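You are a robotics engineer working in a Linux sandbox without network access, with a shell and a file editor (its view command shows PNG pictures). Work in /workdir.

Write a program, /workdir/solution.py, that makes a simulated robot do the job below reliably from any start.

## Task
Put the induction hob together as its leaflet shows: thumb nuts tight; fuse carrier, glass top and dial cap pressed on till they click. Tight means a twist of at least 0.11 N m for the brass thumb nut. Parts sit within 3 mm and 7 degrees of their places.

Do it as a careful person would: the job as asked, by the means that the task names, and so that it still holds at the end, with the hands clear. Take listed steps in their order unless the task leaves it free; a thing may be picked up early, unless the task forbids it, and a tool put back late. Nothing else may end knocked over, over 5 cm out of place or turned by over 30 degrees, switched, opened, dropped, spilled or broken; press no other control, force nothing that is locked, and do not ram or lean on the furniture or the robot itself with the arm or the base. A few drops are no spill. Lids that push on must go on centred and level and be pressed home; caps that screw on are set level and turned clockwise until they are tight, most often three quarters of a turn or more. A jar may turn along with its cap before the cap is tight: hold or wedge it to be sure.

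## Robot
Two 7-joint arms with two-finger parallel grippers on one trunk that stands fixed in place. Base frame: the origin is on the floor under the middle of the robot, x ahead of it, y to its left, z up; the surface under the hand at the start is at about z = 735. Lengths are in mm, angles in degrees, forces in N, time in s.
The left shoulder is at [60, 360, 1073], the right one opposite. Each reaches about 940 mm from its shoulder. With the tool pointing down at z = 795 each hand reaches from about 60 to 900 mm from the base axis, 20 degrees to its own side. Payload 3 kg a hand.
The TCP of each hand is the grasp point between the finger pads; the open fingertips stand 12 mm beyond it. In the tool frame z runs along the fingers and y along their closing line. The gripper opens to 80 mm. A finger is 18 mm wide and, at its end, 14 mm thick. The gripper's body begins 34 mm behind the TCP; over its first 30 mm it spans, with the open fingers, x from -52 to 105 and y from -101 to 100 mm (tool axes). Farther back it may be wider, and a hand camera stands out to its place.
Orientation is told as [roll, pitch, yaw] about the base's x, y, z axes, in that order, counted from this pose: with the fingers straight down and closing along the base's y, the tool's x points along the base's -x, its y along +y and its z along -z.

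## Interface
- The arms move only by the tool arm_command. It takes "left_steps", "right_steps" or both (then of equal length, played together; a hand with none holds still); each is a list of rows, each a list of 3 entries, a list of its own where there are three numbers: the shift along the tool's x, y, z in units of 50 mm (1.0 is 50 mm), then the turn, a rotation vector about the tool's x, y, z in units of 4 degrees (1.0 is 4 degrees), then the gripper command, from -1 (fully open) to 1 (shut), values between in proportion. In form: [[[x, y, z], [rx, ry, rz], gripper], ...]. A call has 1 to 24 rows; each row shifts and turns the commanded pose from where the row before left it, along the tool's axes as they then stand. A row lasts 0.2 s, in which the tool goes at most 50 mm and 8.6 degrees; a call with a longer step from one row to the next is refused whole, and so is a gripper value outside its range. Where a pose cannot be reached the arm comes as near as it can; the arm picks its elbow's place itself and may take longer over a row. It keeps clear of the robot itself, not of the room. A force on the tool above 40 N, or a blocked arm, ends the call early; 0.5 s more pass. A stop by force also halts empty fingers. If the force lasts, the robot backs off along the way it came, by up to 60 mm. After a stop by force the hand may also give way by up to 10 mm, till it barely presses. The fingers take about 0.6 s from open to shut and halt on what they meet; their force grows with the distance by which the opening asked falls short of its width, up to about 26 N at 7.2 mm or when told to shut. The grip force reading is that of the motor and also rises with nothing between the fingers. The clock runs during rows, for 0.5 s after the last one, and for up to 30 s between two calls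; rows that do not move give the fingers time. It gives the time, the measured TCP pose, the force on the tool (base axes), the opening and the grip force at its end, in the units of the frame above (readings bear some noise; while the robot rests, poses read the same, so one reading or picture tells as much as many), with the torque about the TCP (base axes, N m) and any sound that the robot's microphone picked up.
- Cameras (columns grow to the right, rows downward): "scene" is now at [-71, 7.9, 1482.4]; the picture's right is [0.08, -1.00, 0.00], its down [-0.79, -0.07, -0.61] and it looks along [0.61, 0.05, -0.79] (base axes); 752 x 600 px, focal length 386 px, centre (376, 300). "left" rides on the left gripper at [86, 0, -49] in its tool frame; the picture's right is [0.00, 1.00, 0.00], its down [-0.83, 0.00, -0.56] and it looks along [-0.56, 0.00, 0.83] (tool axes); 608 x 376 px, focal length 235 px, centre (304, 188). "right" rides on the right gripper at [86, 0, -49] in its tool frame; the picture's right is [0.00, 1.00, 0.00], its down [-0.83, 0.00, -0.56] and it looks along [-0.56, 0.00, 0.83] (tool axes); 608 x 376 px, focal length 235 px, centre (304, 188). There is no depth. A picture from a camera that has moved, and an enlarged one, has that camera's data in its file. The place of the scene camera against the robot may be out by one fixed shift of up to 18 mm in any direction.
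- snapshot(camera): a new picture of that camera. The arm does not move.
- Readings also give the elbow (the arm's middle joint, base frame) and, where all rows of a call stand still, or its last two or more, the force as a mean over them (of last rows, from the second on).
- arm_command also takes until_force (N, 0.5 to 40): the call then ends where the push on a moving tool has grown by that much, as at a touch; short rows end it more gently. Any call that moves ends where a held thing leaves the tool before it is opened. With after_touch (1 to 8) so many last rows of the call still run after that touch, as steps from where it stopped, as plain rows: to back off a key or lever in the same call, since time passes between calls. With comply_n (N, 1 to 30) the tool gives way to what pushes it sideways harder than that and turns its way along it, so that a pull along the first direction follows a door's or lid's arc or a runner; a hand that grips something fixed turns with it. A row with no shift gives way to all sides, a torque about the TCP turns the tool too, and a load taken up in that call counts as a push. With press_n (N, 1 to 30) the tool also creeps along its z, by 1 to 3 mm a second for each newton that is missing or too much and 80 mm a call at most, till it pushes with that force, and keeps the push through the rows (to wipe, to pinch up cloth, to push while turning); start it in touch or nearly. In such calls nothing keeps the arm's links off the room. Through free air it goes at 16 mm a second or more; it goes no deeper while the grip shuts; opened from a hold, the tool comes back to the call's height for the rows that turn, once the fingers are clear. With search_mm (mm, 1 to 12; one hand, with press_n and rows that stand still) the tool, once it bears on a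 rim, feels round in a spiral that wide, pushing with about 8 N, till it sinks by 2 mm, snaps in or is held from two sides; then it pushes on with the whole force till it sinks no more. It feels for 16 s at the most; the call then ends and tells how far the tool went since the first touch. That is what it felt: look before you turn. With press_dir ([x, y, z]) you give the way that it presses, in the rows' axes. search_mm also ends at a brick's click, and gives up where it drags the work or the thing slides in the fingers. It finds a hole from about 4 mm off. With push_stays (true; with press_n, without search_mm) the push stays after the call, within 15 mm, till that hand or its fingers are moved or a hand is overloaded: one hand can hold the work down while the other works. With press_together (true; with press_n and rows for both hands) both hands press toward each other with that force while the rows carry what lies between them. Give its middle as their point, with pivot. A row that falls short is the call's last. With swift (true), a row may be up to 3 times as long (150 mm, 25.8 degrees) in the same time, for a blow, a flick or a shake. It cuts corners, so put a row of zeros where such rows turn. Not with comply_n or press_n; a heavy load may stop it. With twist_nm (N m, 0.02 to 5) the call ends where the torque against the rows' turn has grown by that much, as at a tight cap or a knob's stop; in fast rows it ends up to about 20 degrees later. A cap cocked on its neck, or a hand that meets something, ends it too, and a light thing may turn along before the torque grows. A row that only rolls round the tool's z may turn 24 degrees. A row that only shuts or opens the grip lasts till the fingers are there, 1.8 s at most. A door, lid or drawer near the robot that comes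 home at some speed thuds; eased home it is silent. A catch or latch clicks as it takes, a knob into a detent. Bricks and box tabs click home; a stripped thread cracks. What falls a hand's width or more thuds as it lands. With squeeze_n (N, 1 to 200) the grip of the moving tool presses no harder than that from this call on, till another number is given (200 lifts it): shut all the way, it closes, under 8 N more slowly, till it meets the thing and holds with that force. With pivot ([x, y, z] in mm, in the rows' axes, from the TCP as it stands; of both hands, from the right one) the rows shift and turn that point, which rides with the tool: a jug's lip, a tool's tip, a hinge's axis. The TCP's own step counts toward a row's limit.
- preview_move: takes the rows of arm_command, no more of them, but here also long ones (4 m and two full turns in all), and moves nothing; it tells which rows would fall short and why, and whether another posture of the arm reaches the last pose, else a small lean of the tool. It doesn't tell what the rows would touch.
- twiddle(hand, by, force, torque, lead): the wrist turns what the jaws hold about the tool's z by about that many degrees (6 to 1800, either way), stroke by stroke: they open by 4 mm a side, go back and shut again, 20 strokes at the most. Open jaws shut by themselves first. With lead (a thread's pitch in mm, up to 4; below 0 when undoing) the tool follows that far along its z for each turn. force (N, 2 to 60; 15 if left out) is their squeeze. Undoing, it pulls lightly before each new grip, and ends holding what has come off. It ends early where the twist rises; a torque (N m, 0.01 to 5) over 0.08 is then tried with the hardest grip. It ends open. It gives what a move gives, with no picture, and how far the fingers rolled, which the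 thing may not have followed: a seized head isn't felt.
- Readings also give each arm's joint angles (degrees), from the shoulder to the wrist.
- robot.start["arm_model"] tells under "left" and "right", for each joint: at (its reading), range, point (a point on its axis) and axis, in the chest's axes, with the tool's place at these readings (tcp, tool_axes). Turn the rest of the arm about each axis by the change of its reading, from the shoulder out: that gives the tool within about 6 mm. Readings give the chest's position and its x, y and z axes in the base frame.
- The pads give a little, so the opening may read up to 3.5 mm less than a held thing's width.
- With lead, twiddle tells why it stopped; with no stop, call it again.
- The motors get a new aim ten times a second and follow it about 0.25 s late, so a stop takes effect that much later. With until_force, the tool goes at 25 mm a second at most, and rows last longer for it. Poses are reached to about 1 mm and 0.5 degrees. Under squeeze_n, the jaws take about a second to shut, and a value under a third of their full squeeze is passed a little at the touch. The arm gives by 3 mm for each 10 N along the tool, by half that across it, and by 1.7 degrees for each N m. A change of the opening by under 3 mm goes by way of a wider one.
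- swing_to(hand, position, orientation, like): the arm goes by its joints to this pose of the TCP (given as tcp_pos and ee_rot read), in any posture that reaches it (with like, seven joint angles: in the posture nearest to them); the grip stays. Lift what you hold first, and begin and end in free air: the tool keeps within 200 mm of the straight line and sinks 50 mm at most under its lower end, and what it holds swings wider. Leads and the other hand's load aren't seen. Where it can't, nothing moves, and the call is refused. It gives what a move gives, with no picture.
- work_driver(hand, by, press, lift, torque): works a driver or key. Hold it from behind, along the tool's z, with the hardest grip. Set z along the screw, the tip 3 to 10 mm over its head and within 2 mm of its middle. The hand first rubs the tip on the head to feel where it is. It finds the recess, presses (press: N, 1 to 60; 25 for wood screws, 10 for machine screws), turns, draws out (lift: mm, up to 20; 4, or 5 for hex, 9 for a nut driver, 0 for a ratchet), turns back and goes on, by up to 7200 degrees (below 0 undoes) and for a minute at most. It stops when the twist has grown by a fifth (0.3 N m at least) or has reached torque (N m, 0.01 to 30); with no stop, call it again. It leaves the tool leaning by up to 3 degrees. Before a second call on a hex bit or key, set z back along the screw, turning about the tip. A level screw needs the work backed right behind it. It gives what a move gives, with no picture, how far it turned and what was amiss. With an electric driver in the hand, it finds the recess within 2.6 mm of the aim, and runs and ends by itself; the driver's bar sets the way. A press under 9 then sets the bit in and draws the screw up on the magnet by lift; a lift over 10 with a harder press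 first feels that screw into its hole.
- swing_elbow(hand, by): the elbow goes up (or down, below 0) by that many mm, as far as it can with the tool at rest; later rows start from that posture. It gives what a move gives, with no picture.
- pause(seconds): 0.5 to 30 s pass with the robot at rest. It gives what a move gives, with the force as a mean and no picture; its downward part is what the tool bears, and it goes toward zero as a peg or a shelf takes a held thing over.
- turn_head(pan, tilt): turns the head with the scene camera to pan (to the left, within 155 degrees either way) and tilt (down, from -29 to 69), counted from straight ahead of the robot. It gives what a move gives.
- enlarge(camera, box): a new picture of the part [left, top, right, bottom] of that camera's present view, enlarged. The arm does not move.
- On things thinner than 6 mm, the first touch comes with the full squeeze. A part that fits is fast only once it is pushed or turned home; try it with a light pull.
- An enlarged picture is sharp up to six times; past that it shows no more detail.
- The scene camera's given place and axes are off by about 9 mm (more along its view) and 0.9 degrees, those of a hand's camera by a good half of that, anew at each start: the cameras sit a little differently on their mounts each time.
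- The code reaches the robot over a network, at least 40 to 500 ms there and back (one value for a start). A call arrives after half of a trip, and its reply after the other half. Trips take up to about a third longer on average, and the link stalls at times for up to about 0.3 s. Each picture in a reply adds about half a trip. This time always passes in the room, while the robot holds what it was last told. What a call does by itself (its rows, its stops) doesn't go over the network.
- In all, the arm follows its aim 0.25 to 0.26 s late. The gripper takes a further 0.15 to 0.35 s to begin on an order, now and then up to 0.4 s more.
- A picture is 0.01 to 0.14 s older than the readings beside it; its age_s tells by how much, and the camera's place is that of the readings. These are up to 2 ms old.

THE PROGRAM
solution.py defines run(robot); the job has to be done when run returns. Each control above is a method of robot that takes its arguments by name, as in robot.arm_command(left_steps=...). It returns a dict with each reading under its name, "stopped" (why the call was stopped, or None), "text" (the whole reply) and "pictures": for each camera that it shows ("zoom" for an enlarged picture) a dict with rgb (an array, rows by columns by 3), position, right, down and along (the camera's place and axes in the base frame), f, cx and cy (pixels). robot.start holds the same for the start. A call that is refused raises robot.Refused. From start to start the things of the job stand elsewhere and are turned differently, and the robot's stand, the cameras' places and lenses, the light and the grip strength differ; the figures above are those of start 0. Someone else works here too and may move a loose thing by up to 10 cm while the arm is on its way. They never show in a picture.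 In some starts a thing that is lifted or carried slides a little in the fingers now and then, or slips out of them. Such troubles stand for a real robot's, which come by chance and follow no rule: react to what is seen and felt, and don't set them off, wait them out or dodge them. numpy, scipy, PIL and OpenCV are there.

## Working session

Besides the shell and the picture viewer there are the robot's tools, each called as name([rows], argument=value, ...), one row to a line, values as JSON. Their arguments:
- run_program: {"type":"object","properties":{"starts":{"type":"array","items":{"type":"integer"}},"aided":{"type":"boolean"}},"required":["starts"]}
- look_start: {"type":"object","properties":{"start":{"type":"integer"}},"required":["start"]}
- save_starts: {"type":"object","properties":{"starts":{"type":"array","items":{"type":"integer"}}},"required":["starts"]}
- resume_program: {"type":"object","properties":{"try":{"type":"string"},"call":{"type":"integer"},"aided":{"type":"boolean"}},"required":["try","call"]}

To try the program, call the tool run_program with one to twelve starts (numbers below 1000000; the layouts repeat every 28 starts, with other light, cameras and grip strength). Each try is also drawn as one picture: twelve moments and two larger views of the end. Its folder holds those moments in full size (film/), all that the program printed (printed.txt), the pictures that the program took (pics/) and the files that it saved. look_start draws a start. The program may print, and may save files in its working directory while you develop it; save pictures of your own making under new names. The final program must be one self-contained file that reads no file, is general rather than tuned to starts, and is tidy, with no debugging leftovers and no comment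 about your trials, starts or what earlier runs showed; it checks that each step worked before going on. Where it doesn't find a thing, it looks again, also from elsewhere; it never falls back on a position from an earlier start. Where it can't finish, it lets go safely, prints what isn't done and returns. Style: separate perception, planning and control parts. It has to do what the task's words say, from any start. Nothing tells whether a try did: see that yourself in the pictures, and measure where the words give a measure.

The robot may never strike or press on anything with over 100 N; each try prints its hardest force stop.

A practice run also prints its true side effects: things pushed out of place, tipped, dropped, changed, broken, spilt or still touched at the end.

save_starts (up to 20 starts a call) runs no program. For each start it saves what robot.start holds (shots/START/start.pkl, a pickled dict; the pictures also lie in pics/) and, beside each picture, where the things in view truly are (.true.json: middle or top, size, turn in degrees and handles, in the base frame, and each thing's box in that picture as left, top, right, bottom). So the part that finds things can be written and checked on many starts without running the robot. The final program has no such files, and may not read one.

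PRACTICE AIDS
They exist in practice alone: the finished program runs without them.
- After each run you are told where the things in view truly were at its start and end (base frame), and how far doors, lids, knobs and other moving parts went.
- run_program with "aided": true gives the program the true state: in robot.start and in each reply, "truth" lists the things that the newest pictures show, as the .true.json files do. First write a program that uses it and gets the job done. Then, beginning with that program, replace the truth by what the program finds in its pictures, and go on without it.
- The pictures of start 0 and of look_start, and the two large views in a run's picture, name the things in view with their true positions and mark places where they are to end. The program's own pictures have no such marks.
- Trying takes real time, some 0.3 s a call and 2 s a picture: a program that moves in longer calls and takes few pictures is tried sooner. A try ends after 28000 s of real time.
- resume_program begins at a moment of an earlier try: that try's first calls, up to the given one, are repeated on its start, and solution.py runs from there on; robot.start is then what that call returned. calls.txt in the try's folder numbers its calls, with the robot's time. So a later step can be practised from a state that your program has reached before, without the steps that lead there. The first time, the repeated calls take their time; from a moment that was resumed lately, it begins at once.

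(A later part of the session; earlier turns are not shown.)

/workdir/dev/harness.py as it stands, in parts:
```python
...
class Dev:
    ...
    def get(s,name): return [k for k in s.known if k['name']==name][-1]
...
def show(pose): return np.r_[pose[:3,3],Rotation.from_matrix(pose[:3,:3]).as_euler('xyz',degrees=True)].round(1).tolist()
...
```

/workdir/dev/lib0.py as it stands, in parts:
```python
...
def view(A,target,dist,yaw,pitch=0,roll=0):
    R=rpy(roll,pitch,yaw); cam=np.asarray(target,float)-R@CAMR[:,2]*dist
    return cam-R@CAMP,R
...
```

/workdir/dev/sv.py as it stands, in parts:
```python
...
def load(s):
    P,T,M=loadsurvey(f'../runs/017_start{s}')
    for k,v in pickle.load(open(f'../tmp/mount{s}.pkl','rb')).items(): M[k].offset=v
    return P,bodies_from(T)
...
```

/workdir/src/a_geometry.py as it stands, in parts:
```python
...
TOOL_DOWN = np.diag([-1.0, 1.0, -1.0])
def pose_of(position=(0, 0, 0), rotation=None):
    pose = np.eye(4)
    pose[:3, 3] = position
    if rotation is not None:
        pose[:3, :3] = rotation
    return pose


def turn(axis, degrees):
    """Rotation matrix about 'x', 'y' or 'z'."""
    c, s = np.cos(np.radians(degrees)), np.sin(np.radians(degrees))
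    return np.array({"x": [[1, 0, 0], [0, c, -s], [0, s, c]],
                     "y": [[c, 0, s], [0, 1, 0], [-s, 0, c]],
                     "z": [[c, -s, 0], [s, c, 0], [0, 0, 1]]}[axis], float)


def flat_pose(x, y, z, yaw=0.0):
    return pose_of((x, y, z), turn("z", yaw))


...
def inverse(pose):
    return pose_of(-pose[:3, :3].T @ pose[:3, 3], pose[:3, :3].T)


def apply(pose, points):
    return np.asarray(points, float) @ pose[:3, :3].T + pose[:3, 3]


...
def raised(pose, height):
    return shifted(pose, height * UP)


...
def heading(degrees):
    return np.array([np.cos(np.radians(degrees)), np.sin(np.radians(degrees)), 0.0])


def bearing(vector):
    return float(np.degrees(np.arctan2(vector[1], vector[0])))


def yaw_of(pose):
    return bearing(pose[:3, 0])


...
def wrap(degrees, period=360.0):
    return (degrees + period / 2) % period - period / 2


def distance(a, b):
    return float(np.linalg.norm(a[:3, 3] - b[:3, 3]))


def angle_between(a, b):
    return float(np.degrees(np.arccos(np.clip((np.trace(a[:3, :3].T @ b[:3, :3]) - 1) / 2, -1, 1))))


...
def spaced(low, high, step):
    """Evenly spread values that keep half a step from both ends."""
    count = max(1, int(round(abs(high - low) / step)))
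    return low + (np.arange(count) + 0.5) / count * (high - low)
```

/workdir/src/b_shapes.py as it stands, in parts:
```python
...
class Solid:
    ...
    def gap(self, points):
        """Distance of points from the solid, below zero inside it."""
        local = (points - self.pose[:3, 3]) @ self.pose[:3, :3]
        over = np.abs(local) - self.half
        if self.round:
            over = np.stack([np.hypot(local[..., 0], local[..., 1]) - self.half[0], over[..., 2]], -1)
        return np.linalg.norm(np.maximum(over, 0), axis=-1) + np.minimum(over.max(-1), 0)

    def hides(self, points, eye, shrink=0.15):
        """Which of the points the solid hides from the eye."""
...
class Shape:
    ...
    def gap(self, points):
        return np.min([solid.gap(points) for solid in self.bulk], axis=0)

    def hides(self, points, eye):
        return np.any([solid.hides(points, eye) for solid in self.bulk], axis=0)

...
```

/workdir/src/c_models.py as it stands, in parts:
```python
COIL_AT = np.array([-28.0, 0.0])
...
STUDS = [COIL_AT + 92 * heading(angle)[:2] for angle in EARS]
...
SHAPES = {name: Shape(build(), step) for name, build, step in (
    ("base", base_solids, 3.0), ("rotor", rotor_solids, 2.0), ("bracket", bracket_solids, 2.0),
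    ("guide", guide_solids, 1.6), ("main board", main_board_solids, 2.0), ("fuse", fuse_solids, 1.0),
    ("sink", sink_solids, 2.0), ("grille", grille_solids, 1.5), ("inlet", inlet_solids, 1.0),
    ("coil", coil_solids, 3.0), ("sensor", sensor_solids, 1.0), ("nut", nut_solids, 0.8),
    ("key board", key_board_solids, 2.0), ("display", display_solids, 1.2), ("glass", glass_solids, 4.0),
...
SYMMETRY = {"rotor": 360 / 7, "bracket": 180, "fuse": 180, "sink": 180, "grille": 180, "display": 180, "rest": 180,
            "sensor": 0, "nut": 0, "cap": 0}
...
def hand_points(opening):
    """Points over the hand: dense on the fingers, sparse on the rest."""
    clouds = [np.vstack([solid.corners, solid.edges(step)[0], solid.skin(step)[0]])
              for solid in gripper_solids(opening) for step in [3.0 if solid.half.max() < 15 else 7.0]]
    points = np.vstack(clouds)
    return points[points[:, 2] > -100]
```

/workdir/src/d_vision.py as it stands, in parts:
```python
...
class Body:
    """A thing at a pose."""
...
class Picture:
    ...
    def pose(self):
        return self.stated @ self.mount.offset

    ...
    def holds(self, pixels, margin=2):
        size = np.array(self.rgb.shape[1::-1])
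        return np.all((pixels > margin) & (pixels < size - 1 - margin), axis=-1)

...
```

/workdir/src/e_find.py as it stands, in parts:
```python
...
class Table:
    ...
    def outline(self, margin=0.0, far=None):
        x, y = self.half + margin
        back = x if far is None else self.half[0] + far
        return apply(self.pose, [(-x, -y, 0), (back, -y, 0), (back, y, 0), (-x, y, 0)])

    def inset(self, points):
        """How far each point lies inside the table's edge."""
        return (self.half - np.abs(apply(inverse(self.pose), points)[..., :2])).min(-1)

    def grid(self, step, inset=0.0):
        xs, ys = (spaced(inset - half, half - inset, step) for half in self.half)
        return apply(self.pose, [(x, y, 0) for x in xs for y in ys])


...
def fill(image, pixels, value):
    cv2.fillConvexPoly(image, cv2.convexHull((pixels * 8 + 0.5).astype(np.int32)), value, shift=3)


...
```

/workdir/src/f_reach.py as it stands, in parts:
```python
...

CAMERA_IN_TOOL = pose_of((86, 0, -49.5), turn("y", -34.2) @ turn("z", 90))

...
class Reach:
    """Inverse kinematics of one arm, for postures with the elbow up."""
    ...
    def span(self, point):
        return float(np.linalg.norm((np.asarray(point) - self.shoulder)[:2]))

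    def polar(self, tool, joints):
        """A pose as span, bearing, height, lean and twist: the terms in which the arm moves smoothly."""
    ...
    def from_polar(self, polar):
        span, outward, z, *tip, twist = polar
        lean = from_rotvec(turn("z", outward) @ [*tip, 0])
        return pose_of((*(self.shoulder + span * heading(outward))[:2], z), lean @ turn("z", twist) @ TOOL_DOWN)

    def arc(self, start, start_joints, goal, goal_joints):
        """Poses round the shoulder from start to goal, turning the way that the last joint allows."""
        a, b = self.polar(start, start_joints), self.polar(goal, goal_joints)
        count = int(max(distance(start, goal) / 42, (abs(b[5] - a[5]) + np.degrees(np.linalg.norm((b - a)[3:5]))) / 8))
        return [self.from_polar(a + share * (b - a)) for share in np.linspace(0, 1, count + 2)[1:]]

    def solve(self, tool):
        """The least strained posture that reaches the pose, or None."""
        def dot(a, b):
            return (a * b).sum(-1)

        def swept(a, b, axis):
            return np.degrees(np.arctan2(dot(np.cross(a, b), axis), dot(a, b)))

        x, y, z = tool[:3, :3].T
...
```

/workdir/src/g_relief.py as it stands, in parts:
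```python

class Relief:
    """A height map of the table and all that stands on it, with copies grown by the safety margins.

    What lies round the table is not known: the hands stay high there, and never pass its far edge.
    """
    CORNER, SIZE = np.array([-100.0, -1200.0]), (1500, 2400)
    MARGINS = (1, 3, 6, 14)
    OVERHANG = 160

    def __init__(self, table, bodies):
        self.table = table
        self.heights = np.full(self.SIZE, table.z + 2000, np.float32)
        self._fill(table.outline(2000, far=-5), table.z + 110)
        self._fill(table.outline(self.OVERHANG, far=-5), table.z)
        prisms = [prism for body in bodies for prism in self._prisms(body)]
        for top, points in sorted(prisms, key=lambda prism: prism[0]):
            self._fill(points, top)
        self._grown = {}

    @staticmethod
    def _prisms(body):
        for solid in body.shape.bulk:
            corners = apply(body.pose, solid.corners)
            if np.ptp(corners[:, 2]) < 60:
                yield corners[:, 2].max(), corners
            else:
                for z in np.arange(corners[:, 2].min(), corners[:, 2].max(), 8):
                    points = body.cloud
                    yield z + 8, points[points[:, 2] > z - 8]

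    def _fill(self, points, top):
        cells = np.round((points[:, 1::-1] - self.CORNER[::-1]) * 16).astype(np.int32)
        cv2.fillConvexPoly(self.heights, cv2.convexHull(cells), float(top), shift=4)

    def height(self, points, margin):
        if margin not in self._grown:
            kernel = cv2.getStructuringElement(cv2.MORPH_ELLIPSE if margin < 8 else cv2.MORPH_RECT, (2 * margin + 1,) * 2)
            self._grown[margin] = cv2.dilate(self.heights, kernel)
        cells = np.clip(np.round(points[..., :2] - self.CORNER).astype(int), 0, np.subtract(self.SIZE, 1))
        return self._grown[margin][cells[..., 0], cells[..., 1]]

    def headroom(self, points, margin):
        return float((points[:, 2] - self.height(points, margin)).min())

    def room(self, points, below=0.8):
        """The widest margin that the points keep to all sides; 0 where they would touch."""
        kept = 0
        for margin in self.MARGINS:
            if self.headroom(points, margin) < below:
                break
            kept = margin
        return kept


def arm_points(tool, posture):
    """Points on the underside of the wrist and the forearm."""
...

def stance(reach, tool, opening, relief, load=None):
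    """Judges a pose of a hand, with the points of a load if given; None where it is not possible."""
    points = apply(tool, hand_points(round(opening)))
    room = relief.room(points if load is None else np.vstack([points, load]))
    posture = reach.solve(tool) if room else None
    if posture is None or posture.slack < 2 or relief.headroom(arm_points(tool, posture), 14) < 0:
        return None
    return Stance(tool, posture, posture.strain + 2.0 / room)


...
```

```bash
cd /workdir; sed -i 's/pose_of((86, 0, -49.5), turn("y", -34.2)/pose_of((85.8, 0, -48.7), turn("y", -34.2)/' src/f_reach.py
cat > src/c_parts.py <<'E'


@dataclass(frozen=True)
class Handle:
    """Where a thing can be gripped: the middle, the heights of the fingertips and of its top, and its width."""
    x: float
    y: float
    tips: float
    top: float
    width: float
    closing: float = None  # bearing of the closing line; None where it is round
    short: float = 0.0  # how far above its seat the thing has to be let go


HANDLES = {
    "base": [Handle(*(np.array([45, -35]) + 46.7 * heading(a)[:2]), 8.2, 19, 2.6, a) for a in (142, 132, 152, 122, 162)],
    "guide": [Handle(0, 7, 10, 27, 4, 90), Handle(0, 7, 10, 27, 72, 0)],
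    "rotor": [Handle(0, 0, 9.3, 16, 30)],
    "bracket": [Handle(0, 0, 2, 12, 34, 90), Handle(0, 0, 5.2, 12, 34)],
    "main board": [Handle(-13, -13.75, 10.5, 23.2, 17.5, 90)],
    "fuse": [Handle(0, 0, 9, 19, 30, 0), Handle(0, 0, 9, 19, 12, 90)],
    "sink": [Handle(0, 0, 21, 27, 34, 90, 3.3), Handle(0, 0, 12, 27, 56, 0), Handle(0, 0, 12, 27, 34, 90)],
    "grille": [Handle(0, 0, 8, 24, 3.8, 0)],
    "inlet": [Handle(0, 0, 5, 20, 23, 90), Handle(0, -6, 5, 20, 33.2, 0)],
    "coil": [Handle(0, 0, 9.3, 17, 34)],
    "sensor": [Handle(0, 0, 10, 16.6, 22)],
    "nut": [Handle(0, 0, 5.3, 12, 18)],
    "key board": [Handle(0, -8, 3.5, 13, 16, 0)],
    "display": [Handle(0, 0, 8, 18, 19.6, 0), Handle(0, 0, 8, 18, 37.6, 90)],
    "cap": [Handle(0, 0, 4, 15, 32.4)]}


@dataclass(frozen=True, eq=False)
class Seat:
    """A part's place on its parent; entry is the height above that place at which the two first meet."""
    kind: str
    parent: str
    pose: np.ndarray
    entry: float

    def poses(self, parent_pose):
        """All the poses in which the part sits right."""
        period = SYMMETRY.get(self.kind, 360)
        angles = (0,) if period == 360 else (0, 180) if period == 180 else range(0, 360, 30)
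        return [parent_pose @ self.pose @ flat_pose(0, 0, 0, angle) for angle in angles]


LEAFLET = [Seat("guide", "base", pose_of((-68, 8, 7)), 9.5),
           Seat("rotor", "base", pose_of((45, -35, 8.5)), 13.5),
           Seat("bracket", "base", pose_of((45, -35, 25.5)), 8),
           Seat("main board", "base", pose_of((-50, 63, 12)), 7.3),
           Seat("fuse", "main board", pose_of((-40, 22, 2)), 7),
           Seat("sink", "main board", pose_of((36, -12, -4)), 6),
           Seat("grille", "base", pose_of((-144.5, -55, 11.5)), 32.5),
           Seat("inlet", "base", pose_of((70, 100.1, 16)), 28),
           Seat("coil", "base", pose_of((*COIL_AT, 38)), 14),
           Seat("sensor", "coil", pose_of((0, 0, 8)), 9),
           *(Seat("nut", "base", pose_of((*stud, 42)), 10) for stud in STUDS),
           Seat("key board", "base", pose_of((121, 0, 44)), 8),
           Seat("display", "key board", pose_of((0, 30, -3.8)), 5.8),
           Seat("glass", "base", pose_of((0, 0, 37.3)), 16),
           Seat("cap", "key board", pose_of((0, -42, 25)), 9.5)]
E
python3 - <<'E'
s=open('/workdir/src/g_relief.py').read()
a=s.index('class Relief:'); b=s.index('    def headroom(')
s=s[:a]+'''class Relief:
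    """A height map of the table and all that stands on it, with copies grown by the safety margins.

    What lies round the table is not known: the hands stay high there, and never pass its far edge.
    """
    MARGINS = (1, 3, 6, 14)
    OVERHANG = 160

    def __init__(self, table, bodies):
        self.table, self.bodies = table, list(bodies)
        half = table.half + self.OVERHANG + 20
        self.to_cells = pose_of((*half, 0)) @ inverse(table.pose)
        self.tenths = np.full(np.int32(2 * half), 20000, np.int16)
        self._fill(table.outline(200, far=-5), table.z + 110)
        self._fill(table.outline(self.OVERHANG, far=-5), table.z)
        for top, points in sorted((prism for body in bodies for prism in self._prisms(body)), key=lambda p: p[0]):
            self._fill(points, top)
        self._grown = {0: self.tenths}

    @staticmethod
    def _prisms(body):
        for solid in body.shape.bulk:
            corners = apply(body.pose, solid.corners)
            if np.ptp(corners[:, 2]) < 60:
                yield corners[:, 2].max(), corners
            else:
                points = body.cloud
                yield from ((z + 8, points[points[:, 2] > z - 8]) for z in np.arange(corners[:, 2].min(), corners[:, 2].max(), 8))

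    def _fill(self, points, top):
        fill(self.tenths, apply(self.to_cells, points)[:, 1::-1], round(10 * (top - self.table.z)))

    def height(self, points, margin):
        if margin not in self._grown:
            kernel = cv2.getStructuringElement(cv2.MORPH_ELLIPSE if margin < 8 else cv2.MORPH_RECT, (2 * margin + 1,) * 2)
            self._grown[margin] = cv2.dilate(self.tenths, kernel)
        cells = np.clip(np.round(apply(self.to_cells, points)[..., :2]).astype(int), 0, np.subtract(self.tenths.shape, 1))
        return self.table.z + self._grown[margin][cells[..., 0], cells[..., 1]] / 10

'''+s[b:]
s=s.replace("def room(self, points, below=0.8):","def room(self, points, below=0.5):")
s=s.replace('''def stance(reach, tool, opening, relief, load=None):
    """Judges a pose of a hand, with the points of a load if given; None where it is not possible."""
    points = apply(tool, hand_points(round(opening)))
    room = relief.room(points if load is None else np.vstack([points, load]))
''','''def stance(reach, tool, opening, relief):
    """Judges a pose of a hand; None where it is not possible."""
    room = relief.room(apply(tool, hand_points(round(opening))))
''')
open('/workdir/src/g_relief.py','w').write(s)
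E
cat > src/h_plan.py <<'E'


@dataclass(eq=False)
class Grip:
    """A tool pose in the frame of the thing that it holds."""
    tool: np.ndarray
    handle: Handle
    lean: float
    cost: float

    def opening(self, margin):
        return min(80.0, self.handle.width + 2 * margin)


PAD = np.array([(x, 0, z) for x in spaced(-9, 9, 1) for z in spaced(-6.5, 11.7, 1)])


@functools.lru_cache(maxsize=None)
def grips_of(kind):
    """All grips on a thing's handles, with the tool leaning about its closing line; the best first."""
    found = []
    for rank, handle in enumerate(HANDLES[kind]):
        bearings = range(0, 360, 30) if handle.closing is None else (handle.closing, handle.closing + 180)
        for closing, lean in itertools.product(bearings, (0, 10, -10, 19, -19, 28, -28, -38, -47)):
            rotation = turn("z", closing - 90) @ turn("y", lean) @ TOOL_DOWN
            pad = PAD @ rotation.T
            height = handle.tips - pad[:, 2].min() + 0.5
            middle = pad[pad[:, 2] + height < handle.top].mean(0)
            grip = Grip(pose_of((handle.x - middle[0], handle.y - middle[1], height), rotation), handle, lean,
                        0.25 * rank + abs(lean) / (30 if handle.closing is not None else 18))
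            if SHAPES[kind].gap(apply(grip.tool, hand_points(round(grip.opening(2))))).min() > 0:
                found.append(grip)
    return sorted(found, key=lambda grip: grip.cost)


@dataclass
class Carry:
    """One hand takes a thing with one grip and sets it down at a pose."""
    reach: Reach
    grip: Grip
    goal: np.ndarray
    cost: float


def pick_stance(reach, grip, pose, relief):
    """The cost of taking a thing, and the opening to come with; None where it is not possible."""
    for margin, cost in ((6, 0), (3, 0.4)):
        found = stance(reach, pose @ grip.tool, grip.opening(margin), relief)
        if found:
            return found.cost + cost, grip.opening(margin)
    return None


def takers(reaches, body, relief, most=40):
    """The cheapest ways to take a body: (cost, reach, grip)."""
    found = []
    for reach in reaches:
        if reach.span(body.centre) < 960 + body.shape.radius:
            tried = ((pick_stance(reach, grip, body.pose, relief), grip) for grip in grips_of(body.kind))
            found += itertools.islice(((at[0] + grip.cost, reach, grip) for at, grip in tried if at), most)
    return sorted(found, key=lambda taker: taker[0])


def plan_carry(options, goals, relief, allowed=lambda grip: True):
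    """The cheapest of the ways to take a thing that also sets it down at one of the goals."""
    best = None
    for (cost, reach, grip), goal in itertools.product(options, goals):
        if best and cost + 0.15 > best.cost:
            break
        there = allowed(grip) and stance(reach, raised(goal, grip.handle.short) @ grip.tool, grip.opening(2), relief)
        if there and (best is None or cost + there.cost < best.cost):
            best = Carry(reach, grip, goal, cost + there.cost)
    return best


def free_spots(shape, relief, reaches):
    """Points of the table with room for a shape at any turn; those clear of all else and easy to reach first."""
    table = relief.table
    spots = table.grid(15, 25)
    clear = cv2.distanceTransform(np.uint8(relief.tenths <= 0), cv2.DIST_L2, 5)
    room = clear[tuple(np.round(apply(relief.to_cells, spots)[:, :2]).astype(int).T)]
    room = np.minimum(room, table.inset(spots) + 0.4 * shape.radius) - np.linalg.norm(shape.hull[:, :2], axis=1).max()
    spans = np.array([[reach.span(spot) for reach in reaches] for spot in spots])
    cost = 40 / np.maximum(room, 1) + np.maximum(spans.min(1) - 680, 0) / 40 + np.maximum(spans.max(1) - 740, 0) / 300
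    chosen = []
    for k in np.argsort(cost):
        if room[k] > 6 and spans[k].min() < 820 and all(np.linalg.norm(spots[k] - other) > 35 for other in chosen):
            chosen.append(spots[k])
            yield spots[k]


def plan_staging(reaches, body, relief, onward):
    """A carry to a free spot of the table, such that onward(body there) holds."""
    options = takers(reaches, body, relief, 12)
    angles = range(0, 360, 30) if SYMMETRY.get(body.kind, 360) else (0, 90, 180, 270)
    for spot in itertools.islice(free_spots(body.shape, relief, reaches), 30):
        carries = [plan_carry(options, [flat_pose(*spot, yaw)], relief) for yaw in angles]
        for carry in sorted(filter(None, carries), key=lambda carry: carry.cost)[:6]:
            if onward(Body(body.kind, carry.goal)):
                return carry
    return None


def plan_view(reach, point, far, relief, present, facing=None, lowest=0.0):
    """A stance from which the hand's camera, about that far away, has the point in the middle of its view."""
    outward, options = bearing(point - reach.shoulder), []
    for back, roll, lean in itertools.product((0, 14, 28, 42), range(0, 360, 30), (0, 14, 28)):
        sight = turn("z", outward) @ turn("y", -back)
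        rotation = sight @ turn("z", roll) @ turn("y", lean) @ TOOL_DOWN
        tool = pose_of(point + far * sight[:, 2] - rotation @ CAMERA_IN_TOOL[:3, 3], rotation)
        turned = abs(wrap(roll - facing)) / 25 if facing is not None else angle_between(tool, present) / 150
        options.append((back / 12 + (28 - lean) / 30 + turned, raised(tool, max(0.0, lowest - tool[2, 3]))))
    best = None
    for cost, tool in sorted(options, key=lambda option: option[0]):
        if best and cost > best.cost:
            break
        eye = apply(tool, CAMERA_IN_TOOL[:3, 3])
        if reach.span(tool[:3, 3]) < 320 or relief.headroom(apply(tool, hand_points(80)), 14) < 25:
            continue
        found = stance(reach, tool, 80, relief)
        if found and found.posture.slack > 6:
            found.cost += cost + 3 * any(b.hides(point[None], eye)[0] for b in relief.bodies if b.shape.radius > 150)
            best = found if best is None or found.cost < best.cost else best
    return best


def plan_route(reach, start, joints, goal, points, relief, level=False):
    """Up, round the shoulder and down again, as low as the points that ride with the tool allow.

    Gives the poses, the posture over the goal, and whether the arm can follow the poses between.
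    """
    floors = [relief.headroom(apply(pose, points), 14) for pose in (start, goal)]
    if distance(start, goal) < 60 and angle_between(start, goal) < 20 and min(floors) > 8:
        return [goal], reach.solve(goal), True
    for height in np.arange(min(start[2, 3], goal[2, 3]), relief.table.z + 460, 12):
        first, last = (raised(pose, max(0.0, height - pose[2, 3])) for pose in (start, goal))
        posture = reach.solve(last) if min(relief.headroom(apply(p, points), 14) for p in (first, last)) > 14 else None
        if posture is None:
            continue
        arc = reach.arc(first, joints, last, posture.joints, level)
        if all(relief.headroom(apply(pose, points), 14) > 14 for pose in arc):
            postures = [(pose, reach.solve(pose)) for pose in arc[::2]]
            if all(relief.headroom(arm_points(*pair), 14) > 0 for pair in postures if pair[1]):
                return [first, *arc, goal], posture, all(pair[1] for pair in postures)
    return None
E
python3 - <<'E'
s=open('/workdir/src/f_reach.py').read()
a=s.index('    def arc(self'); b=s.index('    def solve(')
s=s[:a]+'''    def arc(self, start, start_joints, goal, goal_joints, level=False):
        """Poses round the shoulder, turning the way that the last joint allows; if level, a load does not tip."""
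        a, b = self.polar(start, start_joints), self.polar(goal, goal_joints)
        count = int(max(distance(start, goal) / 42, (abs(b[5] - a[5]) + np.degrees(np.linalg.norm((b - a)[3:5]))) / 8))
        shares = np.linspace(0, 1, count + 2)[1:]
        poses = [self.from_polar(a + share * (b - a)) for share in shares]
        if level:
            twist = b[5] - a[5] + wrap(yaw_of(goal[:3, :3] @ start[:3, :3].T) - b[5] + a[5])
            poses = [pose_of(pose[:3, 3], turn("z", share * twist) @ start[:3, :3]) for pose, share in zip(poses, shares)]
        return poses

'''+s[b:]
open('/workdir/src/f_reach.py','w').write(s)
E
cd dev; cat topview.py | head -14; python3 - <<'E'
from sv import *
t=time.time()
for k in HANDLES: g=grips_of(k); print(k,len(g),sorted({x.lean for x in g}),end='; ')
print(time.time()-t)
d=pickle.load(open('../shots/0/start.pkl','rb')); R=[Reach(k,d['arm_model'][k],d['chest position']) for k in('left','right')]
for lean in(28,-47): print(lean,show(pose_of((0,0,0),turn('y',lean)@TOOL_DOWN)@CAMERA_IN_TOOL)[:3],(turn('y',lean)@TOOL_DOWN)[:,2])
E
```

```text
import sys,json,pickle; sys.path.insert(0,'/workdir/dev')
from lib0 import *
def things(s):
    out=[]
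    for c in ('scene','left','right'):
        for x in json.load(open(f'/workdir/shots/{s}/pics/000_{c}.true.json'))['things']:
            if not any(y['name']==x['name'] and y['centre']==x['centre'] for y in out): out.append(x)
    return out
if __name__=='__main__':
  ims=[]
  for s in range(28):
    d=pickle.load(open(f'shots/{s}/start.pkl','rb')); p=d['pictures']['scene']
    k=2.6
    X,Y=np.meshgrid(np.arange(1300,50,-k),np.arange(900,-900,-k),indexing='ij')
base 40 [-28, -19, -10, 0, 10, 19, 28]; guide 36 [-47, -38, -28, -19, -10, 0, 10, 19, 28]; rotor 108 [-47, -38, -28, -19, -10, 0, 10, 19, 28]; bracket 126 [-47, -38, -28, -19, -10, 0, 10, 19, 28]; main board 18 [-47, -38, -28, -19, -10, 0, 10, 19, 28]; fuse 36 [-47, -38, -28, -19, -10, 0, 10, 19, 28]; sink 54 [-47, -38, -28, -19, -10, 0, 10, 19, 28]; grille 18 [-47, -38, -28, -19, -10, 0, 10, 19, 28]; inlet 36 [-47, -38, -28, -19, -10, 0, 10, 19, 28]; coil 108 [-47, -38, -28, -19, -10, 0, 10, 19, 28]; sensor 108 [-47, -38, -28, -19, -10, 0, 10, 19, 28]; nut 108 [-47, -38, -28, -19, -10, 0, 10, 19, 28]; key board 17 [-47, -38, -28, -19, -10, 0, 10, 19, 28]; display 36 [-47, -38, -28, -19, -10, 0, 10, 19, 28]; cap 108 [-47, -38, -28, -19, -10, 0, 10, 19, 28]; 2.8007442951202393
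28 [-52.89   0.    83.28] [-0.47  0.   -0.88]
-47 [-94.13   0.   -29.54] [ 0.73  0.   -0.68]
```

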